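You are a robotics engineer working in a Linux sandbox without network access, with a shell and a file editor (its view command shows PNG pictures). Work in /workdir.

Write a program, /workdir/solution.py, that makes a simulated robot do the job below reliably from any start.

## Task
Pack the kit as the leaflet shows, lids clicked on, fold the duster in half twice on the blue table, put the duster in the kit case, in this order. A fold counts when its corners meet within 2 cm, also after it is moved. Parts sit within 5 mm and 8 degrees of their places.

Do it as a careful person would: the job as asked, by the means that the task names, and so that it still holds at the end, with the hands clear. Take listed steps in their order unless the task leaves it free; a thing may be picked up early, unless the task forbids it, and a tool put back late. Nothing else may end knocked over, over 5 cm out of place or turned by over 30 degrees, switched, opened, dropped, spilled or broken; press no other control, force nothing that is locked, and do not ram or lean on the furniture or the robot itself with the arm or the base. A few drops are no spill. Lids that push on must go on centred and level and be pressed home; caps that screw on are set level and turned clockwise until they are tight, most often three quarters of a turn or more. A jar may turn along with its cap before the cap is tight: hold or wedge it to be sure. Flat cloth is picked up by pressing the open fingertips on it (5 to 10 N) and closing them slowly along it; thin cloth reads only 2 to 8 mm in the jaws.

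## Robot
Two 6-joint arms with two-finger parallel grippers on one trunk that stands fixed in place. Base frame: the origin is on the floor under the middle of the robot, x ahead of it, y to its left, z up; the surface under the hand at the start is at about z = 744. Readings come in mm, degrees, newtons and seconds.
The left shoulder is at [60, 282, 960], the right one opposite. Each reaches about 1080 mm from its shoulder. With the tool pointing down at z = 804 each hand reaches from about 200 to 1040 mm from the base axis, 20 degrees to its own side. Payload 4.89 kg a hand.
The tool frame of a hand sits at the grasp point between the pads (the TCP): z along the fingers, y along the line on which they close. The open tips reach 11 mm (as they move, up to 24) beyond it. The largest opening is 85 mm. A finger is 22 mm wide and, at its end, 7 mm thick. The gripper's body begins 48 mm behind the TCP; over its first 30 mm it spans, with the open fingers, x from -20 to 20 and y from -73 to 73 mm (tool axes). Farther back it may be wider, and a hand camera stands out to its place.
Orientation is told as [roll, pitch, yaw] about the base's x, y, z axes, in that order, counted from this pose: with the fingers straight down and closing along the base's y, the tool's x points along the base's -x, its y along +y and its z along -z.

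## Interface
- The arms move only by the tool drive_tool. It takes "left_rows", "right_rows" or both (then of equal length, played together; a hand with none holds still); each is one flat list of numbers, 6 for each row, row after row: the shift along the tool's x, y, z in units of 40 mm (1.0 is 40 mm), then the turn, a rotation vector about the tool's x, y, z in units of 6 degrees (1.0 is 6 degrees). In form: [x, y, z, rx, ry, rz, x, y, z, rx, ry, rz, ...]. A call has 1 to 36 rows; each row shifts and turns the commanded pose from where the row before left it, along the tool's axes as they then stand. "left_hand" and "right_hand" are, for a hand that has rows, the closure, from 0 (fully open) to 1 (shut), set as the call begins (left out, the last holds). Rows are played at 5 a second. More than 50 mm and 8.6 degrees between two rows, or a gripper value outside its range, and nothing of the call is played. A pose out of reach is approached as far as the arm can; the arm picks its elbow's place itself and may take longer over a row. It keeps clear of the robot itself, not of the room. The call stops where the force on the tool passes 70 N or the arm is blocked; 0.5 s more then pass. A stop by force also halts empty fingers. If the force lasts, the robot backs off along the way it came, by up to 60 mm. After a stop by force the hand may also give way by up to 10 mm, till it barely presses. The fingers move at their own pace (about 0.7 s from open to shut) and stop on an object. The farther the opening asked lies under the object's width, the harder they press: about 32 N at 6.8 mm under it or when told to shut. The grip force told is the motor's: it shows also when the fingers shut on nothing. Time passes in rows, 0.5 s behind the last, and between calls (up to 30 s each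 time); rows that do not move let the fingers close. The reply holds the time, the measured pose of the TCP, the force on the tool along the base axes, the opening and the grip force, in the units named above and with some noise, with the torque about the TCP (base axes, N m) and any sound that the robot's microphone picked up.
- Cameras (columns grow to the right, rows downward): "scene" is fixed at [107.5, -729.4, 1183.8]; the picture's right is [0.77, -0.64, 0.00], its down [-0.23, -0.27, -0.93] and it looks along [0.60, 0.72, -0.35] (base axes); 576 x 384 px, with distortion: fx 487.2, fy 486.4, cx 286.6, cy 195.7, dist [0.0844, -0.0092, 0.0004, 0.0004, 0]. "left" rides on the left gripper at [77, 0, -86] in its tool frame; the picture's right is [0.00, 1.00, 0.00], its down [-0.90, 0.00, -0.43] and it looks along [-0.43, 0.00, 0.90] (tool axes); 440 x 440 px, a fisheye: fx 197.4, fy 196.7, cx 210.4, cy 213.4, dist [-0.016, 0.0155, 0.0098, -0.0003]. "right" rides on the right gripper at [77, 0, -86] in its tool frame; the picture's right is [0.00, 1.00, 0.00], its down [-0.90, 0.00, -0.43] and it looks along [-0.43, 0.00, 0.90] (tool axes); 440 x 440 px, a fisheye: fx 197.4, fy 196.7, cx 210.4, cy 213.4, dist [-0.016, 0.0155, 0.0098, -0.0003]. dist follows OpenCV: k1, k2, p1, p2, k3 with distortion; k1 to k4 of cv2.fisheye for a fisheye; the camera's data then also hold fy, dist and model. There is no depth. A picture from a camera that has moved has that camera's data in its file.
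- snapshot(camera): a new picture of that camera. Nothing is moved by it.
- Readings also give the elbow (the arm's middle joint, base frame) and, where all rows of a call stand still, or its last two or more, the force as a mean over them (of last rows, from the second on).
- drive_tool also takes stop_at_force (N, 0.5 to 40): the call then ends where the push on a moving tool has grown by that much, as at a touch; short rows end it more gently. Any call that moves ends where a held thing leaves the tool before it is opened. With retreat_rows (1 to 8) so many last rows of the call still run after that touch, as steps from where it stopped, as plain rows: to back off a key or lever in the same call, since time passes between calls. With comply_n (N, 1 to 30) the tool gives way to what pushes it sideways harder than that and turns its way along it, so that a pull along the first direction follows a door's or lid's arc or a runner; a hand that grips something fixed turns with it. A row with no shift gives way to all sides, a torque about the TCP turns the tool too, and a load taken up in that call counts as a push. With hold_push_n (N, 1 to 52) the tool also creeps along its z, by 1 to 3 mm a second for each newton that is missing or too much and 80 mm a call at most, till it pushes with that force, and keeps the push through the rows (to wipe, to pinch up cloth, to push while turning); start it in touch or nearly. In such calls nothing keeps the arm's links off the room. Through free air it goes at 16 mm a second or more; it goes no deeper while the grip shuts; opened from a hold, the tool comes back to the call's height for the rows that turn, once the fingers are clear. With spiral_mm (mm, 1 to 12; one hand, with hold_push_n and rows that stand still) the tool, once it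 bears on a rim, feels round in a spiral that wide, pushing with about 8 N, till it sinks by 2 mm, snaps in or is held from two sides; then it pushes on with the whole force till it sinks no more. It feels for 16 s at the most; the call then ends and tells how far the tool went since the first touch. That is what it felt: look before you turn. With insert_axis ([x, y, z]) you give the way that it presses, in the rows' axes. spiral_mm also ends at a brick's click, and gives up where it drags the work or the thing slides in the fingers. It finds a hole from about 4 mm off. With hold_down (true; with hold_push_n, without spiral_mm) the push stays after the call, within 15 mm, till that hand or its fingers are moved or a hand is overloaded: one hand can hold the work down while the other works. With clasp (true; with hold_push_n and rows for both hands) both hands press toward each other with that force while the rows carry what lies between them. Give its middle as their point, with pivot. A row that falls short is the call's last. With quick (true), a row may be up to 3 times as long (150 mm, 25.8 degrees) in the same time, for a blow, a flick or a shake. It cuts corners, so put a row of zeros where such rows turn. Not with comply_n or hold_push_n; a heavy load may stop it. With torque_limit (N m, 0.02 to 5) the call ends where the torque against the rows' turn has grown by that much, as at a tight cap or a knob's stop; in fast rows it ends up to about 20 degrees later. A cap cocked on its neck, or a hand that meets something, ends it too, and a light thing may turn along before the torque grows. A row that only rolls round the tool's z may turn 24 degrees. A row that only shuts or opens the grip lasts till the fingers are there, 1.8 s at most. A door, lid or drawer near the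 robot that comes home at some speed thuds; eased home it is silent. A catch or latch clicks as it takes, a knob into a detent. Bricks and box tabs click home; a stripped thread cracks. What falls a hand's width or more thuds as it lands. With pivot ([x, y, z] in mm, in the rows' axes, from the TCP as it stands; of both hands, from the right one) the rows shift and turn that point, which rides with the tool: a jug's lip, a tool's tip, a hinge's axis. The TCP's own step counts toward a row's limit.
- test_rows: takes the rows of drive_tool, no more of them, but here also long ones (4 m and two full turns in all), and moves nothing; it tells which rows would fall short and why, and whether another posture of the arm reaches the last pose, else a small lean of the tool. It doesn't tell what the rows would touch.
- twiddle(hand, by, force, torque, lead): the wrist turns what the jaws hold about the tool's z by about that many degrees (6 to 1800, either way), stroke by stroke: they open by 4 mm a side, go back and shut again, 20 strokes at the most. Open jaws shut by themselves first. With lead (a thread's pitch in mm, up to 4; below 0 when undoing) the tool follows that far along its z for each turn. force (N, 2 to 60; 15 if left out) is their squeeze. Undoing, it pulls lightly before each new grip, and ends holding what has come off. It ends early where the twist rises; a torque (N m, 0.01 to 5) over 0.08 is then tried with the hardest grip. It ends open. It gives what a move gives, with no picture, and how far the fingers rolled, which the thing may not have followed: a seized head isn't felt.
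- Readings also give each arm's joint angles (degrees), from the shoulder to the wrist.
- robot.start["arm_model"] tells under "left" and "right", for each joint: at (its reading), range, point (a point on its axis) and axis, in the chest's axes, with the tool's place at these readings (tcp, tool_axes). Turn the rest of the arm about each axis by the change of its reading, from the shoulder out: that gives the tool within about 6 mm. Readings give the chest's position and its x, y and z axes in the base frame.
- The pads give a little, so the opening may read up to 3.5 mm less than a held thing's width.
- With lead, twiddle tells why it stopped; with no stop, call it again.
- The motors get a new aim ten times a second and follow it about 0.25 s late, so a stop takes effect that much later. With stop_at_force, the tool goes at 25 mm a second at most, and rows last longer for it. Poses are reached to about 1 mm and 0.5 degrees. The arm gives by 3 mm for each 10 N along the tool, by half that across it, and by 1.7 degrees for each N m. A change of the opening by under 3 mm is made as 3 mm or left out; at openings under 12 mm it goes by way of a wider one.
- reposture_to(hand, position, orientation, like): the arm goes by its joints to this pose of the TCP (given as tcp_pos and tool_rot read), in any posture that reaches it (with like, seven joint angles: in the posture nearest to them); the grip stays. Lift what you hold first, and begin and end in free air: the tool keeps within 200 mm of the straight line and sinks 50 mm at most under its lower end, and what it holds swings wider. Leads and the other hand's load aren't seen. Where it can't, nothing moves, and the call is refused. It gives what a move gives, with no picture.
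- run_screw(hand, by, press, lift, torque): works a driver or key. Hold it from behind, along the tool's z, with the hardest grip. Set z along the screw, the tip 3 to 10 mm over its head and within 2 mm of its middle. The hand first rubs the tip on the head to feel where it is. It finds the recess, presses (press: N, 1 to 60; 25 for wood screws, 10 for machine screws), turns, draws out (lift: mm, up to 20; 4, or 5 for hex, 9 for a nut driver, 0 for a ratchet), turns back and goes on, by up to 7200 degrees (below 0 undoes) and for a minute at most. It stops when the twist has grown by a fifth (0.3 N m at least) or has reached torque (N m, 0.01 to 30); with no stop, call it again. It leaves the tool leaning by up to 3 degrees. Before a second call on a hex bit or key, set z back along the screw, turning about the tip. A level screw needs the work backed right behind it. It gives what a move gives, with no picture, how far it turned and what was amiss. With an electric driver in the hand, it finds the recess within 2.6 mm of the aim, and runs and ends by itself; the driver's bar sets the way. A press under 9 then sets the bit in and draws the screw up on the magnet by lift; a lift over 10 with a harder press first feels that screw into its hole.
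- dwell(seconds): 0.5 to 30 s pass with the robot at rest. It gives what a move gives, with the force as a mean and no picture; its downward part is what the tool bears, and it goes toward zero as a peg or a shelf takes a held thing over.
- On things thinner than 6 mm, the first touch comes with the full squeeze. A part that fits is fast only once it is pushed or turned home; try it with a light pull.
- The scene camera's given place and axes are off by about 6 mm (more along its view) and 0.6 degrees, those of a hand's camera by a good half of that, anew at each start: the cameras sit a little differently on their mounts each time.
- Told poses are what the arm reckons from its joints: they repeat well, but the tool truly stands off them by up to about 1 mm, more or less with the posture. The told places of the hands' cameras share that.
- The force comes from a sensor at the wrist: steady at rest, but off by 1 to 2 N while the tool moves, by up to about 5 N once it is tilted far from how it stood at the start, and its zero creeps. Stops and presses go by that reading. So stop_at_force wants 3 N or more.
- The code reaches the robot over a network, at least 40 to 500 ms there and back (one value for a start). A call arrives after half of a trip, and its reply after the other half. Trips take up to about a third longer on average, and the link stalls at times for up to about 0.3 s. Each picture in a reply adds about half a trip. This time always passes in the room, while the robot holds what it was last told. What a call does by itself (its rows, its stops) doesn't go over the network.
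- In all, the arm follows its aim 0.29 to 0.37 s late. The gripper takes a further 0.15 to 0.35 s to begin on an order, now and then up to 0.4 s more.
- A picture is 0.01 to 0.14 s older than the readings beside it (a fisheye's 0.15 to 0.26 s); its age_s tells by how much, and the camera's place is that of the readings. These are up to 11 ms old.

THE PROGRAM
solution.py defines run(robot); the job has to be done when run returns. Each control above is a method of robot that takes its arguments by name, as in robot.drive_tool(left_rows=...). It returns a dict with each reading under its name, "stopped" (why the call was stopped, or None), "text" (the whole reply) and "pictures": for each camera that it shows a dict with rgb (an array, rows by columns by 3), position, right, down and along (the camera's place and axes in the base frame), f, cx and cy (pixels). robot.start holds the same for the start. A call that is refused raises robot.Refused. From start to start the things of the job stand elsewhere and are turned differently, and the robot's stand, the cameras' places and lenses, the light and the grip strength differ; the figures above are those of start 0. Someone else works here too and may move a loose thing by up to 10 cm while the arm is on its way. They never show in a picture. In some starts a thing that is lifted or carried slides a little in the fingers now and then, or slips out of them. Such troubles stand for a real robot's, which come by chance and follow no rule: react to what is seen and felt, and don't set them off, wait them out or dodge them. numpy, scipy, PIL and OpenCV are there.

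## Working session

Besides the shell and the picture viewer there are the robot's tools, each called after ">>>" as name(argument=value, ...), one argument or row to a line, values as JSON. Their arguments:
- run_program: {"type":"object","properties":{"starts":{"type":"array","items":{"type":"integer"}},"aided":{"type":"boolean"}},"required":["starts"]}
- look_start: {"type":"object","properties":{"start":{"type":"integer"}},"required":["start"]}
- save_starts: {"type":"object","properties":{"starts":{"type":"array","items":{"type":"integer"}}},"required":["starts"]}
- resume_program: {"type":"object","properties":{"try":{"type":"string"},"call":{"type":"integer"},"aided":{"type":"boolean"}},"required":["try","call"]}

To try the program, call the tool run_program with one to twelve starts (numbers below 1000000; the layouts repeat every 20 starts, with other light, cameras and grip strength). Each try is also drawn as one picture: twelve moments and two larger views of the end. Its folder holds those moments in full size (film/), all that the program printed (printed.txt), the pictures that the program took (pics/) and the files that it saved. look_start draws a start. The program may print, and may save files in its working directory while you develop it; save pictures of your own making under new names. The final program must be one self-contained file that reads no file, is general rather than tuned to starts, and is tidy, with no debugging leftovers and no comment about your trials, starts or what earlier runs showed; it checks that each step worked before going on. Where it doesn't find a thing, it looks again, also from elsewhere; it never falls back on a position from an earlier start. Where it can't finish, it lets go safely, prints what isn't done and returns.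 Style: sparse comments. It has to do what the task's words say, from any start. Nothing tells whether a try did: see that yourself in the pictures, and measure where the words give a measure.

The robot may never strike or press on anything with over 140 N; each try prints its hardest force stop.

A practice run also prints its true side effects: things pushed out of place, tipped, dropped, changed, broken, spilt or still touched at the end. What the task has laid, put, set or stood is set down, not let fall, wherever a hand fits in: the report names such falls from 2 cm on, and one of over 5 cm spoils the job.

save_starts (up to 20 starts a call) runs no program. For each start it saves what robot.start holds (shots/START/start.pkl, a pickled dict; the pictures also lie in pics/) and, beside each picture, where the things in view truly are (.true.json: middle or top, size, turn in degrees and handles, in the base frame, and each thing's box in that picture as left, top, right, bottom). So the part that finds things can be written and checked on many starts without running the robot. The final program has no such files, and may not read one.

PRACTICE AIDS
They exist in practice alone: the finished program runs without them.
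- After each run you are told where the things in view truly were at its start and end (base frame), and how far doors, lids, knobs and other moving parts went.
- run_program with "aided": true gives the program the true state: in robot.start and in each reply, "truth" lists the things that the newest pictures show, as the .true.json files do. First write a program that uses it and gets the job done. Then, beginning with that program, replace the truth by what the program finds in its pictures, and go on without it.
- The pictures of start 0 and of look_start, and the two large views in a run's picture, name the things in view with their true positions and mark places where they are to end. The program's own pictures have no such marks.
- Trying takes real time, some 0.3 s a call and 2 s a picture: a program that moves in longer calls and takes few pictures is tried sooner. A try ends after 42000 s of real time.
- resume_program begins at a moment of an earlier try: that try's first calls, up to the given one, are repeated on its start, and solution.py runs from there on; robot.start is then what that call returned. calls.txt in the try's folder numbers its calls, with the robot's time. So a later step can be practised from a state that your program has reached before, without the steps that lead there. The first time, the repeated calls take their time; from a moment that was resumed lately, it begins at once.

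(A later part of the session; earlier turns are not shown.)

```bash
cd /workdir && cat dev/src/6_cloth.py
```

```text
PLEAT, CREASE = 42, 38  # openings that gather the cloth: to spread it, to fold it
FOUR_LAYERS = 2.95  # the least that they read in the jaws
OVERHANG = 33  # of the folded duster's corner over the table's edge, where a finger gets under it
CURL = 6  # up to this, a corner counts as flat
STEPS = 100
Sheet = namedtuple("Sheet", "outline middle area")  # the outline runs anticlockwise, a point every 2 mm


def sheet_from(contour):
    closed = np.vstack([contour, contour[:1]])
    arc = vec(0, np.cumsum(norm(np.diff(closed, axis=0))))
    outline = np.stack([np.interp(np.arange(0, arc[-1], 2), arc, column) for column in closed.T], 1)
    moments, area = cv2.moments(outline.astype(np.float32)), cv2.contourArea(outline.astype(np.float32), True)
    return Sheet(outline[::1 if area > 0 else -1], vec(moments["m10"], moments["m01"]) / moments["m00"], abs(area))


def corner_angles(outline, reach):
    ahead, behind = (np.roll(outline, k * reach // 2, 0) - outline for k in (-1, 1))
    return (bearing(behind) - bearing(ahead)) % 360


def squareness(outline):
    """How much each point of an outline looks like one of the cloth's own corners, from 0 to 1."""
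    return np.mean([ramp(abs(corner_angles(outline, reach) - 90 - 120 / reach), 12 + 240 / reach, 4)
                    for reach in (12, 20, 32, 50, 80)], 0)


def straight_sides(outline, away, whim):
    """Stretches of an outline that may be edges of the cloth: (merit, first, last), the best one first.

    Those that face the robot count less, as the cloth cannot be drawn over the table's edge by them."""
    count, corners, sides = len(outline), squareness(outline), []
    peaks = (corners == ndimage.maximum_filter1d(corners, 15, mode="wrap")) & (corners > 0.1)
    ends = np.flatnonzero(peaks | (np.arange(count) % 6 == 0))
    for first, last in itertools.permutations(ends, 2):
        chord, steps = outline[last] - outline[first], (last - first) % count
        if 135 < norm(chord) < 330 and steps < 0.7 * norm(chord):
            inset = (outline[(first + np.arange(steps)) % count] - outline[first]) @ left_of(unit(chord))
            merit = corners[first] + corners[last] + norm(chord) / 200 - abs(inset).mean() / 12 + inset.min() / 25
            sides.append((merit - 0.6 * (left_of(unit(chord)) @ away > 0.42) + unit(chord) @ whim, first, last))
    return sorted(sides, reverse=True)


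def four_sides(outline):
    """Lines through an outline's four sides: the corners where they meet and the share of each that is there."""
    box = cv2.boxPoints(cv2.minAreaRect(outline.astype(np.float32))).astype(float)
    box = box[np.argsort(bearing(box - box.mean(0)))]
    normals, offsets, shares = [], [], []
    for a, b in zip(box, np.roll(box, -1, 0)):
        along, inset = (outline - a) @ unit(b - a), (outline - a) @ left_of(unit(b - a))
        near = (inset < 35) & (along > 10) & (along < norm(b - a) - 10)
        terms = np.stack([1 - along / norm(b - a), along / norm(b - a)], 1)[near]
        lines = grid((-6, -6), (24, 24), 1).reshape(-1, 2)
        line = lines[np.exp(-((lines @ terms.T - inset[near]) / 3) ** 2).sum(1).argmax()]
        on = abs(terms @ line - inset[near]) < 4
        line = np.linalg.lstsq(terms[on], inset[near][on])[0]
        a, b = np.array([a, b]) + line[:, None] * left_of(unit(b - a))
        normals.append(left_of(unit(b - a)))
        offsets.append(normals[-1] @ a)
        shares.append(2 * on.sum() / (norm(b - a) - 20))
    corners = [np.linalg.solve([normals[i - 1], normals[i]], [offsets[i - 1], offsets[i]]) for i in range(4)]
    return np.array(corners), vec(shares)


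def side_lengths(corners):
    return norm(np.roll(corners, -1, 0) - corners)


def crease(tips, first):
    """The line that mirrors the side from tips[first] on, and the one opposite, onto themselves: point and direction."""
    a, b, c, d = np.roll(tips - tips.mean(0), -first, 0) @ (1, 1j)
    return tips.mean(0), toward(np.angle(a * b + c * d, deg=True) / 2)


def middle_line(corners, side):
    """Where the fold that halves this side and the opposite one meets them."""
    mids = (corners + np.roll(corners, -1, 0))[[side, side + 2]] / 2
    middle, along = crease(corners, side)
    return middle + ((mids - middle) @ along)[:, None] * along


def splay_for(span):
    """How far two hands with their fingertips this far apart have to lean away from each other."""
    return max(215 - span, 0) / 9.3


def level_reach(hand, pose):
    """The pose, pitched as far as the arm needs it to while both fingertips stay level; None if too far."""
    for pitch in sorted(range(-28, 29, 4), key=abs):
        pitched = pose + vec(0, 0, 0, 0, pitch * toward(pose[3]))
        if norm(pitched[4:]) < 31 and stretch_of(hand, pitched) < FULL_STRETCH - 2:
            return pitched if abs(pose[3] - heading(hand, pose)) < 160 else None
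    return None


def under(hand, xy, z, ahead, width, tilt=40.0, roll=0.0):
    """The pose whose lower fingertip is at this place, with the fingers leaning ahead."""
    cos, sin = toward(tilt)
    tip = vec(xy, z) + vec(sin * ahead, -cos) * tip_gain(width) + vec(cos * ahead, sin) * width / 2
    pose = vec(tip, wrap(bearing(ahead) - 90 * SIDE[hand], heading(hand, xy)), tilt * ahead)
    return pose_of(tip, frame(pose)[1] @ spin(0, -roll, 0), pose[3])


class Folder:
    """Spreads the duster, folds it and lays it in the case."""

    def __init__(self, room):
        self.room, self.rig = room, room.rig
        self.middle = room.cells[room.yellow].mean(0) if room.yellow.any() else room.on_table(300, 0)
        room.yellow[:] = False
        self.things = room.obstacles() + UP * room.z
        self.across = bearing(left_of(room.inward))
        self.held_line = self.length = self.loose_end = None
        self.areas, self.smoothed = [], False
        side, kit = -SIDE[room.packer], self.things[room.gap_to_case(self.things) == 0]
        clear = side * room.table_coordinates(kit)[:, 1] + np.where(kit[:, 2] < room.z + 70, 180, 250)
        self.lane = side * max(clear.max(), side * room.table_coordinates(vec(room.front[0] + 200, 0))[1])
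        depth, sideways = room.table_coordinates(self.things).T
        self.margin = np.clip(min(380 - distance(room.packer, room.on_table(0, self.lane)) / 2,
                                  depth[abs(sideways - self.lane) < 170].min(initial=room.depth) - 420), 0, 50)

    def place(self, depth, sideways=0.0):
        return self.room.on_table(self.margin + depth, self.lane + sideways)

    def holds(self, hand):
        return 0.6 < self.rig.width(hand) < 16

    def gap_to_things(self, hand, pose):
        return gap_to(self.things, hand, pose)

    def aside(self, hand, xy):
        """A waiting pose that leaves the other hand room to work here."""
        y = SIDE[hand] * np.clip(SIDE[hand] * xy[1] + 440, 100, 800)
        return vec(max(xy[0] - 130, 380), y, self.room.z + 220, 0, 0, 0)

    def trace_cloth(self, view):
        room = self.room
        points = at_height(grid(self.middle - 285, self.middle + 285, 1.5), room.z + 2)
        inside = room.gap_to_case(points) == 0
        points[..., 2] += inside * (TRAY_FLOOR + 3)
        row = (room.gap_to_case(points) < 15) & (abs(room.case_coordinates(points)[..., 1] / room.size - ROW) < 45)
        seen = view.sees(points)
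        depth = room.table_coordinates(points)[..., 0]
        free = seen & (depth > -60) & ~(row & (view.colour("brown", points) > 0.3))
        yellow = largest(ndimage.binary_opening((view.colour("yellow", points) > 0.35) & free & (depth > 2), iterations=2))
        if yellow.sum() < 2000:
            return None, False
        blue = pixels(cv2.GaussianBlur(view.blue, (0, 0), 0.6), view.project(points))
        around, beyond = ndimage.binary_dilation(yellow, iterations=12) & ~yellow, free & (depth <= 2)
        cloth = free & ~beyond & (2 * blue < np.median(blue[yellow]) + np.quantile(blue[around], 0.6))
        if beyond.any():
            cloth |= beyond & (2 * blue < np.median(blue[yellow]) + np.quantile(blue[beyond], 0.3))
        cloth = ndimage.binary_propagation(yellow & cloth, mask=ndimage.binary_opening(cloth))
        border = max(cv2.findContours(cloth.astype(np.uint8), cv2.RETR_EXTERNAL, cv2.CHAIN_APPROX_NONE)[0], key=len)[:, 0]
        contour = ndimage.gaussian_filter1d(points[border[:, 1], border[:, 0], :2], 0.9, axis=0, mode="wrap")
        return sheet_from(contour), not (cloth & ~ndimage.binary_erosion(seen, iterations=2)).any()

    def look(self, height):
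        """The duster's outline from above."""
        room, rig, sheet = self.room, self.rig, None
        for attempt in range(4):
            options = []
            for hand, turn in itertools.product(HANDS, range(-140, 141, 20)):
                yaw = heading(hand, self.middle) + turn
                pose = vec(self.middle + 55 * toward(yaw), room.z + height + 40 * attempt, yaw, 0, 0)
                options.append((max(stretch_of(hand, pose), FULL_STRETCH) + 40 * (hand != room.packer)
                                + 99 * (elbow_room(hand, pose) < 0) + abs(yaw - rig.pose(hand)[3]) / 20, hand, pose))
            _, hand, pose = min(options, key=lambda o: o[0])
            rig.travel({hand: pose, OTHER[hand]: self.aside(OTHER[hand], pose)}, grip=85, rest=1)
            view = rig.view(hand)
            sheet, whole = self.trace_cloth(view)
            dbg_sheet(self, view, sheet, whole)  #D
            if sheet:
                self.middle = sheet.middle
            else:
                yellow = largest(mean_seen(mosaic(room.overview(attempt), "yellow", at_height(room.cells, room.z))) > 0.4)
                self.middle = room.cells[yellow].mean(0) if yellow.any() else self.middle
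            if whole:
                break
        if not sheet:
            raise Trouble("the duster is not in view")
        return sheet

    def curls(self, corners):
        """How far each corner falls short of its place and how high it stands, from a picture from either side."""
        room, rig, juts = self.room, self.rig, []
        out, left = unit(corners - self.middle), left_of(room.inward)
        rig.travel({hand: vec(self.middle + 58 * room.inward + 135 * SIDE[hand] * left, room.z + 150,
                              bearing(room.inward), -20 * SIDE[hand] * left) for hand in HANDS}, rest=1)
        for hand in HANDS:
            sheet, _ = self.trace_cloth(rig.view(hand))
            tag("second", middle=self.middle); dbg("whole", _)  #D
            if not sheet:
                raise Trouble("the duster is not in view")
            juts.append((sheet.outline @ out.T).max(0) - (four_sides(sheet.outline)[0] @ out.T).max(0))
        near, far = np.where(out @ left > 0, juts, juts[::-1])
        return -near, 1.5 * (far - near) + 2

    def moved(self, poses, xy, height, turn=0.0, tilt=0.0, wider=0.0):
        """The poses of the hands, moved as one; tilt points the fingers away from the robot."""
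        middle = np.mean([p[:2] for p in poses.values()], 0)
        swing = spin(-tilt * left_of(self.room.inward), 0) @ spin(0, 0, turn)
        arms = {hand: spin(0, 0, turn)[:2, :2] @ (p[:2] - middle) for hand, p in poses.items()}
        return {hand: pose_of(vec(xy + arms[hand] + unit(arms[hand]) * wider / 2, self.room.z + height),
                              swing @ frame(p)[1], p[3] + turn) for hand, p in poses.items()}

    def go(self, stations, **options):
        return self.rig.move({hand: [s[hand] for s in stations] for hand in stations[0]}, **options)

    def carry(self, stations, **options):
        touched = self.go(stations, **options)
        if not all(self.holds(hand) for hand in stations[0]):
            raise Trouble("the duster slipped from the fingers")
        return touched

    def skew(self, poses):
        """The turn that brings the two hands side by side."""
        return wrap(self.across - bearing(poses["left"][:2] - poses["right"][:2]))

    def approach(self, poses):
        middle, turn = (poses["left"][:2] + poses["right"][:2]) / 2, self.skew(poses)
        wider = max(330 - 2 * norm(poses["left"][:2] - middle), 0)
        return [self.moved(poses, middle, 150 + 20 * t, turn * t, wider=wider * t) for t in (1, 0.67, 0.33, 0)]

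    def two_hand_grip(self, left, right):
        """Poses for a pinch at both points, closing across the line between them; None if there are none."""
        line, best, most = wrap(bearing(left - right), self.across), None, 0
        if abs(line - self.across) > 115:
            return None
        for more, flips in itertools.product((0, 6, 12), ((0, 0), (0, 180), (180, 0))):
            splay = (splay_for(norm(left - right)) + more) * toward(line)
            poses = {"left": level_reach("left", vec(left, self.room.z, line - 180 + flips[0], -splay)),
                     "right": level_reach("right", vec(right, self.room.z, line - flips[1], splay))}
            if any(p is None for p in poses.values()):
                continue
            for p in poses.values():
                p[:2] += 0.3 * p[4:]
            gap = min(gap_between_arms(poses),
                      *[min(self.gap_to_things(*item), elbow_room(*item) + 15) for item in poses.items()])
            merit = min(gap, 30) + 20 - more - sum(flips) / 30
            if gap > 10 and merit > most and min(map(gap_between_arms, self.approach(poses))) > 5:
                best, most = poses, merit
        return best

    def touch(self, hand, pose):
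        """Goes down to the pose; gives the one at which the fingertips just touch there."""
        rig = self.rig
        rig.move({hand: pose + vec(0, 0, 12, 0, 0, 0)}, step=25, rest=2)
        rig.shift([hand], -22 * UP, step=2, stop_at_force=3)
        return rig.pose(hand) + vec(0, 0, 0.3 * np.clip(rig.force(hand)[2], 0, 8), 0, 0, 0)

    def press(self, poses, width, force):
        """Sets the fingertips on the cloth with this force; tells what the wrists then read."""
        rig, hands = self.rig, list(poses)
        rig.move({hand: p + vec(0, 0, 16 - tip_gain(width) + 0.2 * norm(p[4:]), 0, 0, 0) for hand, p in poses.items()},
                 step=25, rest=2)
        zero = {hand: np.clip(rig.force(hand)[2], -2, 2) for hand in hands}
        for hand in hands:
            rig.shift([hand], -45 * UP, step=2.5, stop_at_force=3)
        for _ in range(4):
            rig.stay(hands, 4, hold_push_n=force + max(zero.values()))
            if all(rig.force(hand)[2] - zero[hand] > force - 1.5 for hand in hands):
                break
        return force + max(zero.values())

    def pinch(self, poses, width, force=7, slowly=False, layered=False):
        """Presses the open fingertips on the cloth and closes them along it."""
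        rig, hands = self.rig, list(poses)
        push = self.press(poses, width, force)
        for opening in range(width - 5, 12, -6) if slowly else ():
            rig.stay(hands, 2, grip=opening, hold_push_n=push)
        rig.stay(hands, 5, grip=0, hold_push_n=push)
        rig.shift(hands, UP * 14, step=7)
< truncated lines 274-451 >
...g + 40, turn * t, int(20 * t))
                    for t in np.linspace(0.125, 1, 8)], step=25, rest=5)
        dbg_hang(self, "hang", hang)  #D
        self.carry([self.leaning(poses, base + along * ahead, height, turn, lean) for base, along, height, lean in (
            (edge, -30, hang - 40, 20), (edge, 20, hang - 45, 25), (edge, 70, 45, 35), (edge, 105, 28, 35),
            (end, -40, 18, 35), (end, -20, 14, 35))], step=12)
        self.release(HANDS, 20)
        self.middle, self.held_line = end - ahead * self.length / 4, None

    def fold_once(self, corners, curls):
        """Folds the way round that leaves curled corners inside, and else with the least turning."""
        self.length, out = side_lengths(corners).mean(), unit(corners - corners.mean(0))
        curled = np.maximum(curls - CURL, 0) @ out

        def cost(line):
            left = unit(line[0] - line[1])
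            return curled @ (2 * left_of(left) - SIDE[self.room.packer] * left) - 4 * left @ toward(self.across)

        lines = sorted((middle_line(corners, side)[::order] for side in (0, 1) for order in (1, -1)), key=cost)
        grips = (self.two_hand_grip(*(line + 14 * unit(line[::-1] - line))) for line in lines)
        self.fold(next(filter(None, grips), None), 0, self.place(190))

    def plan_overhang(self):
        """Where the packing hand has room at the table's edge: the place, the duster's skew and the hand's."""
        room, hand, options = self.room, self.room.packer, []
        for sideways, (skew, askew) in itertools.product(range(-60, 141, 20), ((28, 0), (10, 45))):
            corner = room.on_table(-OVERHANG, self.lane - SIDE[hand] * sideways)
            ahead = toward(bearing(room.inward) - SIDE[hand] * (45 - skew + askew))
            spare = min(elbow_room(hand, pose) for pose in self.way_under(self.bite(corner, ahead, askew), ahead))
            crowded = max(340 - distance(OTHER[hand], corner), 0)
            options.append((min(spare, 12) - askew / 4 - abs(sideways) / 50 - crowded, corner, SIDE[hand] * skew, askew))
        return max(options, key=lambda o: o[0])[1:]

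    def fold_twice(self, corners):
        """The packing hand takes the open edge, so that the four corners come to lie on its side."""
        room, side = self.room, SIDE[self.room.packer]
        near, far = sorted(middle_line(corners, side_lengths(corners)[:2].argmax()), key=lambda p: p @ room.inward)
        points = [near + 26 * unit(far - near), far + 14 * unit(near - far)]
        corner, skew, _ = self.plan_overhang()
        ahead = toward(bearing(room.inward) + skew)
        end = corner + ahead * (self.length / 2 + OVERHANG + 24) - side * left_of(ahead) * (self.length / 4 + 6)
        self.fold(self.two_hand_grip(*points[::side]), skew, end, layered=True)
        self.loose_end = corner + ahead * (OVERHANG + 24)

    def slide(self, corners, by):
        """Pushes the folded duster by its far side toward the table's edge."""
        room, rig, hand = self.room, self.rig, self.room.packer
        a, b = max(zip(corners, np.roll(corners, -1, 0)), key=lambda ends: sum(ends) @ room.inward)
        way = left_of(unit(b - a))
        xy = (a + b) / 2 - 21 * way
        pose = vec(xy, room.z - tip_gain(85), wrap(bearing(way), heading(hand, xy), 180), 0, 0)
        rig.travel({hand: pose + vec(0, 0, 150, 0, 0, 0), OTHER[hand]: self.aside(OTHER[hand], xy)}, grip=85)
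        rig.move({hand: self.touch(hand, pose) + vec(0, 0, 1, 0, 0, 0)})
        rig.shift([hand], vec(way * (16 - max(by, 14) / (way @ room.inward)), 0), step=4)
        rig.shift([hand], vec(-10 * way, 4))
        rig.rise([hand], room.z + 100)
        self.middle = corners.mean(0) + way * by / 2

    def bite(self, corner, ahead, askew):
        """Where the lower fingertip goes under the overhanging corner, clear of the table."""
        room = self.room
        tip = corner + 24 * ahead + SIDE[room.packer] * left_of(ahead) * askew / 4
        return tip - room.inward * max(room.table_coordinates(tip)[0] + 11 * abs(ahead @ left_of(room.inward)) + 5, 0)

    def way_under(self, tip, ahead):
        return [under(self.room.packer, tip - back * ahead, self.room.z + height, ahead, 76)
                for back, height in ((40, 90), (40, -26), (12, -26), (0, 4))]

    def clasp(self, tip, ahead):
        """Takes the four corners by their faces; the lower finger stays where it is while the other one closes."""
        room, rig, hand = self.room, self.rig, self.room.packer
        way = self.way_under(tip, ahead)
        room.park(OTHER[hand])
        rig.move({hand: [way[0] + vec(60 * room.inward, 30, 0, 0, 0), way[0]]}, grip=76)
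        rig.move({hand: way[1]}, step=15)
        rig.move({hand: way[2:]}, step=6)
        for width in (62, 49, 36, 24, 12, 0):
            rig.move({hand: under(hand, tip, room.z + 4, ahead, width)}, step=5, grip=width)
        rig.stay([hand], 1, grip=0)
        dbg("WIDTH", [rig.width(hand)]); dbg_hang(self, "clasped", 0)  #D
        if not self.holds(hand):
            raise Trouble("the fingers missed the duster")

    def way_into_tray(self, askew, hang):
        """Poses that lay the duster, held by a corner, square into the tray, and those that let go of it."""
        room, hand, options = self.room, self.room.packer, []
        tray, floor = room.in_case(TRAY), room.z + TRAY_FLOOR
        for turn, tilt in itertools.product((45, 135, 225, 315), (30, 20, 10)):
            ahead = toward(room.case[2] + turn)
            xy = tray - (hang - 8 - self.length / 2.83) * ahead
            way = np.array([under(hand, xy + along * ahead, floor + height, ahead, width, tilt * share, askew / 1.5)
                            for along, height, width, share in (
                (hang + 5, hang + 5, 0, 0), (hang - 50, hang - 25, 0, 0.5), (50, 85, 0, 1), (15, 45, 0, 1), (4, 20, 0, 1),
                (4, 20, 14, 1), (4, 20, 28, 1), (4, 20, 40, 1), (-38, 75 - tilt, 40, 1))])
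            way[:, 3] = wrap(way[:, 3], way[4, 3])
            options.append((min(self.gap_to_things(hand, way[4] + vec(0, 0, 15, 0, 0, 0)), 15) + tilt / 3
                            + min(min(elbow_room(hand, p), FULL_STRETCH - stretch_of(hand, p), 0,
                                      150 - abs(p[3] - heading(hand, p))) for p in way), way))
        return max(options, key=lambda o: o[0])[1]

    def uncurl(self, ahead):
        """Tips the hand for a moment, so that the hanging duster's weight bends raised corners back."""
        hand = self.room.packer
        upright = self.rig.pose(hand)
        tipped = max((pose_of(upright[:3], spin(-tilt * left_of(ahead), 0) @ frame(upright)[1], upright[3])
                      for tilt in (70, 55, 40, 0)),
                     key=lambda pose: min(elbow_room(hand, pose), self.gap_to_things(hand, pose), 40))
        dbg("TIP", tipped)  #D
        self.carry([{hand: tipped}], turn=5, rest=3)
        self.carry([{hand: upright}], turn=5)

    def pat(self, corners):
        """Presses the four corners lightly onto each other; shut fingers could wedge one between them."""
        room, rig, hand = self.room, self.rig, self.room.packer
        corner = corners[norm(corners - self.loose_end).argmin()]
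        inward = unit(corners.mean(0) - corner)
        pose = max((vec(corner + 22 * inward, room.z + 45, yaw, 0, 0)
                    for yaw in wrap(bearing(inward) + vec(90, -90), heading(hand, corner))),
                   key=lambda p: min(self.gap_to_things(hand, p), 45) - abs(p[3] - heading(hand, corner)) / 10)
        rig.move({hand: pose + vec(25 * inward, 0, 0, 0, 0)}, grip=14, step=20, rest=2)
        rig.move({hand: [vec(pose[:2], room.z + height, pose[3:]) for height in (18, 0)]}, step=2, stop_at_force=4)
        rig.rise([hand], room.z + 170, step=15)

    def stow(self, corners):
        """Carries the folded duster by its four corners, so that these stay together, and lays it in the tray."""
        room, rig, hand = self.room, self.rig, self.room.packer
        corner, askew = self.open_corner(corners), self.plan_overhang()[2]
        ahead = toward(bearing(corners.mean(0) - corner) - SIDE[hand] * askew)
        tip, hang = self.bite(corner, ahead, askew), self.length / 1.414 - 20
        dbg_plan("stow", {hand: vec(tip, 0, bearing(ahead) + 90)})  #D
        self.clasp(tip, ahead)
        way = self.way_into_tray(askew, hang)
        top = hang + room.z + (PARTS["cap"].seat + CAP.height) * room.size + 25
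        self.carry([{hand: under(hand, tip + along * unit(corners.mean(0) - corner), z, ahead, 0, tilt, askew * share)}
                    for along, z, tilt, share in ((8, room.z + 50, 32, 0), (30, room.z + 130, 10, 0.3),
                                                  (90, room.z + 210, 0, 0.6), (160, top, 0, 0.67))], step=20)
        dbg_hang(self, "up", hang)  #D
        self.uncurl(ahead)
        self.carry([{hand: vec(way[0, :2], top, way[0, 3:])}], step=25, turn=6, rest=4)
        self.carry([{hand: pose} for pose in way[:5]], step=12)
        dbg_hang(self, "laid", hang)  #D
        for pose, width in zip(way[5:], (14, 28, 40, 40)):
            rig.move({hand: pose}, step=6, grip=width)
        rig.rise([hand], room.z + 170)
        room.check_case()
        self.middle, self.loose_end = room.in_case(TRAY), way[4, :2]

    def open_corner(self, corners):
        return corners[(corners @ (SIDE[self.room.packer] * left_of(self.room.inward) - self.room.inward)).argmax()]

    def shape(self, sheet, folds, leeway=0):
        """The duster's corners if it has the shape that so many folds give, else None."""
        corners, shares = four_sides(sheet.outline)
        lengths = side_lengths(corners)
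        dbg("SHAPE", folds, lengths, shares, cdist(corners, sheet.outline).min(1), np.sort(cv2.minAreaRect(sheet.outline.astype(np.float32))[1]), self.length)  #D
        if folds == 0:
            diagonals = norm(corners[:2] - corners[2:])
            fits = lengths.min() > 235 and np.ptp(lengths) < 12 and np.ptp(diagonals) < 18 and shares.min() > 0.7
        else:
            wanted = self.length * vec(1, 1, 3 - folds, 3 - folds) / 2
            excess = np.sort(cv2.minAreaRect(sheet.outline.astype(np.float32))[1]) - wanted[1:3]
            errors = np.sort(lengths) - wanted
            fits = abs(errors).max() < 22 and shares.min() > 0.6 and max(excess.sum(), np.ptp(errors) + 3.5) < leeway
        return corners if fits else None

    def put_down(self):
        """Takes the hands apart, lowers whatever they hold onto the table and lets go."""
        room, rig = self.room, self.rig
        poses = {hand: rig.pose(hand) for hand in HANDS if self.holds(hand)}
        idle, apart = [hand for hand in HANDS if hand not in poses], rig.pose("left")[:2] - rig.pose("right")[:2]
        for hand in idle if norm(apart) < 160 else ():
            with contextlib.suppress(Trouble):
                rig.shift([hand], vec(SIDE[hand] * (160 * unit(apart) - apart), 0), step=5, stop_at_force=10)
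        if any(p[2] > room.z + 30 or min(room.table_coordinates(p)[0], room.gap_to_case(p)) < 45 for p in poses.values()):
            try:
                for hand in idle:
                    rig.rise([hand], room.z + 200)
                    rig.move({hand: self.aside(hand, self.place(200))})
            except Trouble:  # arms that are in each other's way move as one
                poses = {hand: rig.pose(hand) for hand in HANDS}
            rig.rise(poses, room.z + 330, step=30)
            self.go([self.moved(poses, self.place(200), height) for height in (400, 35)], step=30)
            self.middle, self.areas = self.place(200), []
        elif poses:
            with contextlib.suppress(Trouble):
                self.unpinch({hand: vec(p[:2], room.z, p[3:]) for hand, p in poses.items()}, 2 * CREASE, 7)
        rig.stay(HANDS, 3, grip=50)
        with contextlib.suppress(Trouble):
            rig.rise(HANDS, room.z + 150, step=20)

    def flatten(self, sheet, leeway):
        """Gives the duster's corners and their curls if it lies flat; else takes one step toward that."""
        corners = self.shape(sheet, 0)
        if corners is not None:
            short, raised = self.curls(corners)
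            dbg_flat(self, corners, raised, short)  #D
            curls = np.maximum(short, raised)
            tucked_under = (short > 20) & (raised < 12)
            if curls.max() > 8 and not tucked_under.any() and not self.smoothed:
                self.smoothed = True
                return self.smooth(corners[curls > 8], short[curls > 8])
            outer_curl = np.minimum(curls[:2], curls[2:]).max()  # of two opposite corners, one ends up outside
            if short.max() < 9.5 + leeway and outer_curl < CURL + 10 * ramp(len(self.areas), 10, 25):
                return corners, curls
        stuck = not self.areas or len(self.areas) % 3 == 0 and max(self.areas[-2:] + [sheet.area]) < 52000
        whim = toward(137.5 * len(self.areas)) * ramp(len(self.areas), 4, 8) * 0.7  # so that no choice recurs for ever
        self.areas, self.smoothed = self.areas + [sheet.area], False
        return self.draw_out(sheet, whim) if stuck else self.spread(sheet, whim)

    def finish(self):
        """Looks before each step, and begins anew where the duster is not as the last step should have left it."""
        room, folds, leeway, faults, patted = self.room, 0, 0, 0, False
        for step in range(STEPS):
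            try:
                if faults:
                    self.put_down()
                sheet, lenience = self.look(180 if folds else 240), 3 * step / STEPS
                corners = self.shape(sheet, folds, leeway + lenience) if folds and faults < 3 else None
                if corners is None:
                    folds = 0
                    flat = self.flatten(sheet, lenience)
                    if flat:
                        self.fold_once(*flat)
                        folds, leeway, self.areas = 1, 19, []
                elif folds == 1:
                    self.fold_twice(corners)
                    folds, leeway = 2, 14.6
                    room.check_case()
                elif room.gap_to_case(sheet.outline).max() < 8:
                    if patted:
                        return
                    patted = True
                    self.pat(corners)
                elif room.table_coordinates(self.open_corner(corners))[0] > 7 - OVERHANG:
                    self.slide(corners, room.table_coordinates(self.open_corner(corners))[0] + OVERHANG)
                    leeway = 26
                else:
                    self.stow(corners)
                    leeway, patted = 19, False
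                faults = 0
            except FAULTS:
                import traceback; dbg("TROUBLE", "duster", traceback.format_exc().strip().split("\n")[-1].split("Trouble: ")[-1]); dbg("  " + traceback.format_exc().replace("\n", " "))  #D
                faults += 1
        raise Trouble("the duster is not folded and in the case")
```

```bash
cd /workdir && sed -n 270,455p dev/src/6_cloth.py
```

```text
        for opening in range(width - 5, 12, -6) if slowly else ():
            rig.stay(hands, 2, grip=opening, hold_push_n=push)
        rig.stay(hands, 5, grip=0, hold_push_n=push)
        rig.shift(hands, UP * 14, step=7)
        if not all(self.holds(hand) and rig.width(hand) > FOUR_LAYERS * layered for hand in hands):
            dbg("WIDTH", [rig.width(hand) for hand in HANDS])  #D
            self.unpinch(poses, 2 * width if layered else width + 6, force)
            raise Trouble("the fingers missed the duster")
        return {hand: rig.pose(hand) for hand in hands}

    def pinch_layers(self, poses):
        """A pinch at the first fold raises a ridge in both layers; the packing hand follows it to the open edge."""
        room, rig, hand = self.room, self.rig, self.room.packer
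        rig.move({h: pose + vec(0, 0, 50, 0, 0, 0) for h, pose in poses.items()})
        self.pinch({OTHER[hand]: poses[OTHER[hand]]}, CREASE, slowly=True, layered=True)
        dbg("LIFT", "walk")  #D
        rig.rise([OTHER[hand]], room.z + 14, step=8)
        along = unit(poses[OTHER[hand]][:2] - poses[hand][:2])
        for inward, width, force in ((44, 22, 6), (0, 24, 5)):
            pose = poses[hand] + vec(inward * along, 0, 0, inward * along / 5)
            if self.holds(hand):
                rig.shift([hand], -9 * UP, step=5)
                rig.stay([hand], 1, grip=width)
                rig.move({hand: pose + vec(0, 0, 28, 0, 0, 0)}, step=10)
            else:
                rig.move({hand: pose + vec(0, 0, 45, 0, 0, 0)}, grip=width)
            dbg_hang(self, "arch", 0)  #D
            self.pinch({hand: pose}, width, force, slowly=True, layered=True)
            dbg_hang(self, "pinched", rig.width(hand))  #D
        return {h: rig.pose(h) for h in HANDS}

    def unpinch(self, poses, width, force=4, onward=None):
        """Opens the fingers while they press on the cloth, which pulls the pinched pleat flat."""
        rig, hands = self.rig, list(poses)
        push = self.press(poses, 0, force)
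        for opening in np.linspace(0, width, 4)[1:]:
            rig.stay(hands, 3, grip=opening, hold_push_n=push)
        for stroke in () if onward is None else (-18, 52):
            rig.shift(hands, vec(stroke * onward, 0), step=6, hold_push_n=push)
        rig.shift(hands, 30 * UP, step=10)

    def release(self, hands, width=30):
        rig = self.rig
        rig.stay(hands, 3, grip=width)
        rig.move({hand: rig.pose(hand) - vec(rig.tool(hand)[1][:, 2] * 28, 0, 0, 0) for hand in hands}, step=10)
        rig.rise(hands, self.room.z + 150)

    def draw_out(self, sheet, whim):
        """Hangs the duster from its likeliest corner and lays it out before the robot."""
        room, options = self.room, []
        corners = squareness(sheet.outline) + ramp(corner_angles(sheet.outline, 20), 170, 90) / 3
        if self.loose_end is not None:
            corners += norm(sheet.outline - self.loose_end) < 70
        self.loose_end = None
        for i in np.flatnonzero(corners == ndimage.maximum_filter1d(corners, 15, mode="wrap")):
            tip = sheet.outline[i]
            inward = unit(np.take(sheet.outline, range(i - 15, i + 16), 0, mode="wrap").mean(0) - tip)
            for hand, askew in itertools.product(HANDS, (0, 30, -30)):
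                yaw = wrap(bearing(inward) + 90 + askew, heading(hand, tip), 180)
                floor = np.interp(room.gap_to_case(tip + 35 * inward), (0, 30), (DECK * room.size, 0))
                pose = level_reach(hand, vec(tip + 35 * inward, room.z + floor, yaw, 0, 0))
                if pose is not None and room.table_coordinates(pose)[0] > 25:
                    options.append((corners[i] + inward @ (whim - (0, 0.25)) - abs(askew) / 200 - norm(pose[4:]) / 150
                                    - distance(hand, tip) / 5000 + min(self.gap_to_things(hand, pose), 10) / 10, hand, pose))
        if not options:
            raise Trouble("the duster is out of reach")
        _, hand, pose = max(options, key=lambda o: o[0])
        dbg_plan("draw", {hand: pose})  #D
        self.rig.travel({hand: pose + vec(0, 0, 130, 0, 0, 0), OTHER[hand]: self.aside(OTHER[hand], min(
            pose[:2], self.place(135, -SIDE[hand] * 150), key=lambda p: p[1] * SIDE[hand]))}, grip=PLEAT)
        self.pinch({hand: pose}, PLEAT)
        outer = np.sign(left_of(toward(pose[3])) @ (pose[:2] - sheet.middle)) * SIDE[hand]
        yaw = wrap(self.across - 90 * outer, heading(hand, self.place(135)))
        yaw = np.clip(yaw, *(heading(hand, self.place(135)) + vec(-140, 140)))
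        way = [{hand: vec(self.place(135, 45 + sideways * SIDE[hand]), room.z + height, yaw, 0, 0)}
               for sideways, height in ((-190, 400), (-190, 370), (125, 55), (165, 18), (165, 0))]
        lift = [pose + vec(0, 0, 200, 0, 0, 0)]
        if room.gap_to_case(sheet.middle) < 50:  # it must hang clear of the kit before it leaves the case
            lift = [vec(p[:2], room.z + 510, p[3:]) for p in (pose, way[0][hand])]
        self.carry([{hand: p} for p in lift] + way[:1], step=30, rest=6)
        self.carry(way[1:4], step=22)
        self.unpinch(way[4], PLEAT)
        self.rig.rise([hand], room.z + 150)
        self.middle, self.held_line = self.place(135, 45), None

    def spread(self, sheet, whim):
        """Takes the likeliest edge in both hands, pulls it taut and lays the duster down behind it."""
        room, outline, tried = self.room, sheet.outline, []
        for _, first, last in straight_sides(outline, room.inward, whim):
            ends = outline[[first, last]]
            inward = left_of(unit(ends[1] - ends[0]))
            if len(tried) > 9:
                break
            if any(norm(ends - t).max() < 40 for t in tried):
                continue
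            if self.held_line is not None and cdist(ends, self.held_line).min(1).max() < 45:
                continue
            tried.append(ends)
            points = []
            for along in (range(first + 8, first + 40), range(last - 8, last - 40, -1)):
                edge = np.take(outline, along, 0, mode="wrap")
                depths = [cv2.pointPolygonTest(outline.astype(np.float32), p, True) for p in edge + (PLEAT + 12) * inward]
                points.append(edge[np.minimum(depths, 8).argmax()] + (PLEAT / 2 + 10) * inward)
            usable = norm(points[0] - points[1]) > 95 and room.table_coordinates(np.array(points))[:, 0].min() > 28
            poses = usable and (self.two_hand_grip(*points[::-1]) or self.two_hand_grip(*points))
            dbg("side", _, ends.ravel(), bool(poses))  #D
            if poses:
                dbg_plan("spread", poses)  #D
                self.held_line = ends
                self.go(self.approach(poses), grip=PLEAT)
                self.lay_out(self.pinch(poses, PLEAT), toward(bearing(inward) + self.skew(poses)) @ room.inward > 0)
                return
        self.draw_out(sheet, whim)

    def leaning(self, poses, xy, height, turn, lean):
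        """The hands at a station, their fingers pointing back at the robot, more so where the arms need the room."""
        options = [self.moved(poses, xy, height, turn, -tilt) for tilt in range(lean, 41, 5)]
        return max(options, key=lambda option: min(0, *[elbow_room(*item) for item in option.items()]))

    def shake(self):
        steps = np.diff(vec(0, [40, -40] * 4, 25, -15, np.zeros(4)))[:, None] * vec(self.room.inward, 0) / 40
        self.rig.play({hand: np.c_[steps @ self.rig.tool(hand)[1], 0 * steps] for hand in HANDS}, quick=True)

    def lay_out(self, poses, toward_robot):
        """Pulls the held edge taut and lays the duster down behind it, over the table's edge if that is the way."""
        middle, turn = (poses["left"][:2] + poses["right"][:2]) / 2, self.skew(poses)
        self.carry([self.moved(poses, middle + (self.place(190) - middle) * t, 80 + 250 * t ** 0.5, turn * t)
                    for t in np.linspace(0, 1, 6)], step=30)
        poses = {hand: vec(self.rig.pose(hand)[:3], wrap(self.across, poses[hand][3] + turn, 180), 0, 0) for hand in HANDS}
        span = norm(poses["left"][:2] - poses["right"][:2])
        if span < 252:
            self.carry([self.moved(poses, self.place(190), 330, wider=260 - span)], step=3, stop_at_force=3.5)
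            span = norm(self.rig.pose("left")[:2] - self.rig.pose("right")[:2]) - 6
        for hand, pose in poses.items():
            outward = SIDE[hand] * toward(self.across)
            pose[:2], pose[4:] = outward * span / 2, -outward * splay_for(span)
        self.carry([self.moved(poses, self.place(190), 360)])
        self.shake()
        dbg_hang(self, "span", span * (1 - 2 * toward_robot))  #D
        if toward_robot:
            end, way = 82, [self.moved(poses, self.place(depth), height)
                            for depth, height in ((370, 330), (370, 280), (305, 230), (105, 48), (82, 18))]
        else:
            end, way = 300, [self.leaning(poses, self.room.on_table(depth, self.lane), height, 0, 0)
                             for depth, height in ((-35, 350), (-35, 120), (50, 60), (self.margin + 285, 44),
                                                   (self.margin + 300, 18))]
        self.carry(way[:1], step=25, rest=4)
        self.carry(way[1:], step=20)
        onward = -1 if toward_robot else 1
        self.unpinch(self.moved(poses, self.place(end), 0), PLEAT, onward=onward * self.room.inward)
        self.rig.rise(HANDS, self.room.z + 150)
        self.held_line = np.linspace(self.place(end + 50 * onward, -170), self.place(end + 50 * onward, 170), 30)
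        self.middle = self.place(190)

    def smooth(self, corners, shortfalls):
        """Presses curled corners down; those that have flapped over are first opened with a rising stroke."""
        room, rig = self.room, self.rig
        for corner, short in zip(corners, shortfalls):
            inward, flap, low = unit(self.middle - corner), np.clip(short, 13, 40), np.interp(short, (10, 13), (9, 2))
            hand = min(HANDS, key=lambda h: abs(distance(h, corner) - 550))
            start = vec(corner + (2 * flap + 34) * inward, room.z, wrap(bearing(inward), heading(hand, corner), 180), 0, 0)
            rig.travel({hand: start + vec(0, 0, 150, 0, 0, 0), OTHER[hand]: self.aside(OTHER[hand], corner)}, grip=0)
            start = self.touch(hand, start)
            rig.move({hand: [vec(corner + inside * inward, start[2] + up, start[3:]) for inside, up in (
                (2 * flap + 34, low), (flap + 32, low), (flap + 5, 8), (0.6 * flap, 6), (0.3 * flap, 0))]}, step=4)
            rig.rise([hand], room.z + 150)

    def fold(self, poses, skew, end, layered=False):
        """Pinches the middle line so that the halves hang together, and draws them onto the table over its edge."""
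        room = self.room
        if not poses:
            raise Trouble("the middle of the duster is out of reach")
        dbg_plan("fold", poses)  #D
        self.go(self.approach(poses), grip=CREASE)
        poses = self.pinch_layers(poses) if layered else self.pinch(poses, CREASE, 8, slowly=True)
        dbg("WIDTH", [self.rig.width(hand) for hand in HANDS])  #D
        middle = (poses["left"][:2] + poses["right"][:2]) / 2
        hang, turn, ahead = self.length / 2 - 18, self.skew(poses) + skew, toward(bearing(room.inward) + skew)
        inmost = room.table_coordinates(end)[0] + norm(poses["left"][:2] - middle) * abs(toward(skew)[1])
        edge = end - ahead * inmost / toward(skew)[0]
        self.carry([self.moved(poses, middle, hang + 40)], step=20)
        self.carry([self.leaning(poses, middle + (edge - 30 * ahead - middle) * t, hang + 40, turn * t, int(20 * t))
                    for t in np.linspace(0.125, 1, 8)], step=25, rest=5)
        dbg_hang(self, "hang", hang)  #D
        self.carry([self.leaning(poses, base + along * ahead, height, turn, lean) for base, along, height, lean in (
            (edge, -30, hang - 40, 20), (edge, 20, hang - 45, 25), (edge, 70, 45, 35), (edge, 105, 28, 35),
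```

```bash
cd /workdir && cat /tmp/o/h2.py; echo ------; cat /tmp/o/n2.py; echo -----; cat dev/notch.py; echo -----; cat dev/recurl.py; echo ----; cat dev/relief.py; echo ----; cat dev/story.py; ls runs | tail -14; ls runs/092_start309
```

```text
import sys; sys.path.insert(0,'/workdir/dev'); from recurl import *
for run,k in ((73,254),(73,259),(73,260),(74,263),(74,264),(74,265),(74,269),(73,258),(73,249),(75,290)):
    f,fs=setup(run,k); out=[]
    for p in fs[25:]:
        v=load(p,f.rig.cameras); tcp,ax=v.tool; h=tcp[2]-TIP-f.room.z
        if abs(h-150)<6 and ax[2,2]>-0.97: out.append('c'); continue
        if not (abs(h-240)<4 or abs(h-180)<4): continue
        f.middle=tcp[:2]+55*ax[:2,0]; s,_=f.trace_cloth(v)
        if not s: continue
        c,sh=four_sides(s.outline); L=side_lengths(c); d=abs(unit(c[1]-c[0])@f.room.inward)>.7
        if d: L=np.roll(L,1)
        out.append(('F' if h<200 else '')+('%dx%d'%(L[::2].min(),L[1::2].min()) if sh.min()>.6 else '~%d'%(s.area/1000)))
    print(k,' '.join(out).replace('c c','c'),flush=True)
------
import sys; sys.path.insert(0,'/workdir/dev'); from final_075 import *; import pickle
np.set_printoptions(precision=1,suppress=True,linewidth=220)
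O={}
for n in (69,74): O.update(pickle.load(open('/workdir/dev/outl_%d.pkl'%n,'rb')))
T={261:16,262:14,263:22,264:11,265:19,266:16,267:18,268:12,269:19,274:22,279:16,280:18,289:22}
for (run,k),r in O.items():
    try:
        L=side_lengths(four_sides(r['flat'])[0]); s='%d T%3s flat ptp %4.1f'%(k,T.get(k,''),np.ptp(L)); L=L.mean()
        for name,folds in (('one',1),('two',2),('tray',2)):
            o=r[name]; c,_=four_sides(o); w=L*vec(1,1,3-folds,3-folds)/2
            ex=np.sort(cv2.minAreaRect(o.astype(np.float32))[1])-w[1:3]; er=np.sort(side_lengths(c))-w
            hull=cv2.convexHull(o.astype(np.float32)); dent=np.array([cv2.pointPolygonTest(hull,p,True) for p in o]); near=cdist(c,o).min(0)<25
            s+=' | %s ex %4.1f ptp %4.1f gap %4.1f dent %3.1f'%(name,ex.sum(),np.ptp(er)+3.5,cdist(c,o).min(1).max(),dent[near].max())
        print(s)
    except Exception as e: print(k,e)
-----
"""notch.py RUN.. : features of the last fold-1, fold-2, overhang and tray outlines of final-build runs"""
import sys; sys.path.insert(0,'/workdir/dev'); from recurl import *
out={}
for run in map(int,sys.argv[1:]):
  for d in sorted(glob.glob('/workdir/runs/%03d_start*'%run)):
    k=int(d.split('start')[-1])
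    if 'Done:' not in open(d+'/printed.txt').read(): continue
    f,fs=setup(run,k); i=max(n for n,p in enumerate(fs) if 'left' in p); r={}
    for name,p,mid in (('flat',fs[i-1],f.place(190)),('one',fs[i+2],f.place(120)),('two',fs[-4],f.place(100)),('over',fs[-3],f.place(80)),('tray',fs[-1],None)):
        v=load(p,f.rig.cameras)
        if mid is None: f.room.track_case([load(fs[-2],f.rig.cameras)]); mid=f.room.in_case(TRAY)
        f.middle=mid; s,_=f.trace_cloth(v); r[name]=s and s.outline
    out[run,k]=r
pickle.dump(out,open('/workdir/dev/outl_%s.pkl'%sys.argv[1],'wb'))
-----
"""recurl.py RUN K.. : curls at the last flat stage of final-build runs; caches rooms"""
import glob,cv2,json,sys,pickle,os,numpy as np
sys.path.insert(0,'/workdir/dev'); from final_073 import *
np.set_printoptions(precision=1,suppress=True,linewidth=200)
def load(f,cams):
    j=json.load(open(f[:-4]+'.json')); j['rgb']=cv2.imread(f)[...,::-1].copy()
    a=np.arcsin(0.4295); C=np.array([[0,1,0],[-np.cos(a),0,-np.sin(a)],[-np.sin(a),0,np.cos(a)]]); R=np.array([j['right'],j['down'],j['along']]).T@C
    return View(j,cams['left' if 'left' in f else 'right'],(vec(j['position'])-R@vec(77,0,-86),R),hand_boxes(85))
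class Fake(Rig):
    def __init__(s,files): s.cameras={h:Camera() for h in HANDS}; s.files=files
    def travel(s,*a,**k): pass
    def move(s,*a,**k): pass
    def pose(s,h): return np.zeros(6)
    def view(s,hand,picture=None):
        f=s.files.pop(0); assert hand in f,f; return load(f,s.cameras)
def setup(run,k):
    d='/workdir/runs/%03d_start%d'%(run,k)
    fs=[f for f in sorted(glob.glob(d+'/pics/*.png'),key=lambda f:(int(f.split('/')[-1].split('_')[0]),f)) if 'scene' not in f]
    c='/tmp/room_%d_%d.pkl'%(run,k); rig=Fake(list(fs))
    if os.path.exists(c):
        room=Room.__new__(Room); st,rig.cameras=pickle.load(open(c,'rb')); room.__dict__.update(st); room.rig=rig
    else:
        room=Room(rig,[rig.view(h) for h in HANDS]); room.survey(0); room.packed=list(PARTS)
        pickle.dump(({a:b for a,b in room.__dict__.items() if a!='rig'},rig.cameras),open(c,'wb'))
    return Folder(room),fs
if __name__=='__main__':
  for k in map(int,sys.argv[2:]):
    f,fs=setup(int(sys.argv[1]),k); i=max(n for n,p in enumerate(fs) if 'left' in p); f.middle=f.place(190)
    sheet,_=f.trace_cloth(load(fs[i-1],f.rig.cameras)); f.middle=sheet.middle; corners=f.shape(sheet,0)
    if corners is None: print(k,'?'); continue
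    f.rig.files=fs[i:i+2]; short,raised=f.curls(corners); o=np.argsort(wrap(bearing(corners-f.middle)-bearing(f.room.inward),180))
    got=[]; f.fold=lambda poses,*a: got.append(f.skew(poses)); f.fold_once(corners,np.maximum(short,raised))
    ok=[int(f.skew(g)) for g in (f.two_hand_grip(*(l+14*unit(l[::-1]-l))) for l in (middle_line(corners,s)[::r] for s in (0,1) for r in (1,-1))) if g]
    print(k,'FL NL NR FR short',short[o],'raised',raised[o],'top-gap',cdist(corners,sheet.outline).min(1)[o],'turn %.0f'%got[0],'feasible',ok,flush=True)
----
"""relief.py RUN K:z .. : contrast-stretched top views of the last stages of a final-build run"""
import glob,cv2,numpy as np,json,sys
sys.path.insert(0,'/workdir/dev'); from final_073 import *
rows=[]
for a in sys.argv[2:]:
    k,z=map(int,a.split(':'))
    fs=sorted(glob.glob('/workdir/runs/%03d_start%d/pics/*.png'%(int(sys.argv[1]),k)),key=lambda f:int(f.split('/')[-1].split('_')[0])); ims=[]
    for f,h in ((fs[-9],180),(fs[-6],170),(fs[-4],115),(fs[-1],115)):
        j=json.load(open(f[:-4]+'.json')); j['rgb']=cv2.imread(f)[...,::-1]
        v=View(j,Camera(),None,[]); a=vec(j['along'])-0.15*vec(j['down']); c=(v.eye+a*(z-v.eye[2])/a[2])[:2]
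        for half in (260,h):
            G=at_height(grid(c-half,c+half,half/160)[::-1,::-1],z+4); im=pixels(v.rgb,v.project(G)); g=im[...,:2].mean(-1); M=largest(im[...,2]<0.55*g); c=G[M][:,:2].mean(0)
        o=np.clip(150+(g/np.median(g[M])-1)*600,0,255)
        im=np.where(M[...,None],o[...,None],(120,60,40)).astype(np.uint8).copy(); cv2.putText(im,'%d/%s'%(k,f.split('/')[-1][:4]),(4,16),0,.5,(255,255,255),1); ims.append(im[:320,:320])
    rows.append(np.hstack(ims))
cv2.imwrite('/tmp/m.png',np.vstack(rows))
----
"""story.py RUN K FIRST : top views of all cloth pictures of a final-build run from picture FIRST on"""
import sys; sys.path.insert(0,'/workdir/dev'); from recurl import *
f,fs=setup(int(sys.argv[1]),int(sys.argv[2])); ims=[]
for p in fs:
    n=int(p.split('/')[-1].split('_')[0])
    if n<int(sys.argv[3]): continue
    v=load(p,f.rig.cameras); c=f.place(190); G=at_height(grid(c-250,c+250,2.5)[::-1,::-1],f.room.z+2); im=pixels(v.rgb,v.project(G)); g=im[...,:2].mean(-1); M=largest(im[...,2]<0.55*g)
    o=np.clip(150+(g/np.median(g[M])-1)*400,0,255); im=np.where(M[...,None],o[...,None],im[...,::-1]*0.6).astype(np.uint8).copy()
    f.middle=c; sheet,_=f.trace_cloth(v)
    if sheet:
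        cs,sh=four_sides(sheet.outline); print(n,int(sheet.area),side_lengths(cs),sh,norm(cs[:2]-cs[2:]))
    cv2.putText(im,str(n),(4,16),0,.5,(255,255,255),1); ims.append(im[:200,:200])
ims+=[0*ims[0]]*(-len(ims)%7); cv2.imwrite('/tmp/m.png',np.vstack([np.hstack(ims[i:i+7]) for i in range(0,len(ims),7)]))
print('margin',f.margin,'lane',f.lane,f.room.front)
090_start274
091_start299
092_start305
092_start306
092_start307
092_start308
092_start309
092_start310
092_start311
092_start312
092_start316
092_start317
092_start318
092_start321
calls.txt
film
film.png
pics
printed.txt
solution.py
```

```bash
cd /workdir && sed -i 's/^for run,k in .*/for run,k in [tuple(map(int,a.split(":"))) for a in sys.argv[1:]]:/' /tmp/o/h2.py && time python3 /tmp/o/h2.py 92:309 92:318 92:308 92:321 92:316 92:310 92:305 92:306 92:307 92:311 92:312 92:317; cat runs/092_start309/printed.txt | tail -20
```

```text
309 ~25 ~49 ~79 292x294 c 292x291 c 294x292 c 295x294 c F299x147 F145x152 ~40 ~62 276x286 292x293 c F299x147 F281x133 ~34 263x292 294x255 283x295 293x295 c 293x295 c F297x148 F146x152 ~21 ~21 ~13 ~17 ~17 ~24 ~31 ~43 ~46 ~31 ~37 ~47 ~34 ~68 286x277 287x295 c 289x294 c F299x146 F147x150 F149x148 F149x149 F149x148 F149x149
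318 ~24 ~41 ~42 181x251 187x256 261x290 291x269 265x291 290x265 276x291 293x268 277x291 293x263 275x258 279x236 256x262 269x252 279x291 292x280 277x291 293x291 c 293x291 c F298x146 F292x144 F144x151 F146x148 F144x151 F144x151
308 ~21 ~58 292x296 c F299x148 F146x151 F148x150 F148x148 F147x149
321 ~23 ~48 290x292 c 292x292 c F297x148 F148x151 F148x147 F147x146 F146x146
316 ~25 ~40 ~57 289x285 c F294x146 F145x149 F146x148 F148x146 F148x145
310 ~22 ~38 ~44 211x263 292x295 c 293x296 c F298x146 F147x150 F148x150 F146x145 F147x145
305 ~28 ~46 234x266 292x294 c F294x147 F148x150 F149x146 F146x144 F146x145
306 ~21 ~41 ~72 226x284 293x295 c F299x146 F148x149 F149x146 F146x146 F146x146
307 ~21 ~33 ~34 ~46 ~40 289x294 c F296x146 F146x148 F147x145 F147x147 F146x148
311 ~26 ~39 ~58 ~75 293x292 c F298x147 F145x148 F148x146 F146x146 F146x146
312 ~20 ~39 ~51 ~70 287x293 c F294x146 F148x150 F148x148 F149x144 F149x144
317 ~21 ~42 ~57 217x282 290x296 c 290x296 c F300x147 F295x146 F144x144 F145x147 F148x147 F148x146
Done: the kit is packed and the folded duster lies in the case.
real	2m36.663s
user	2m33.708s
sys	0m0.822s
```

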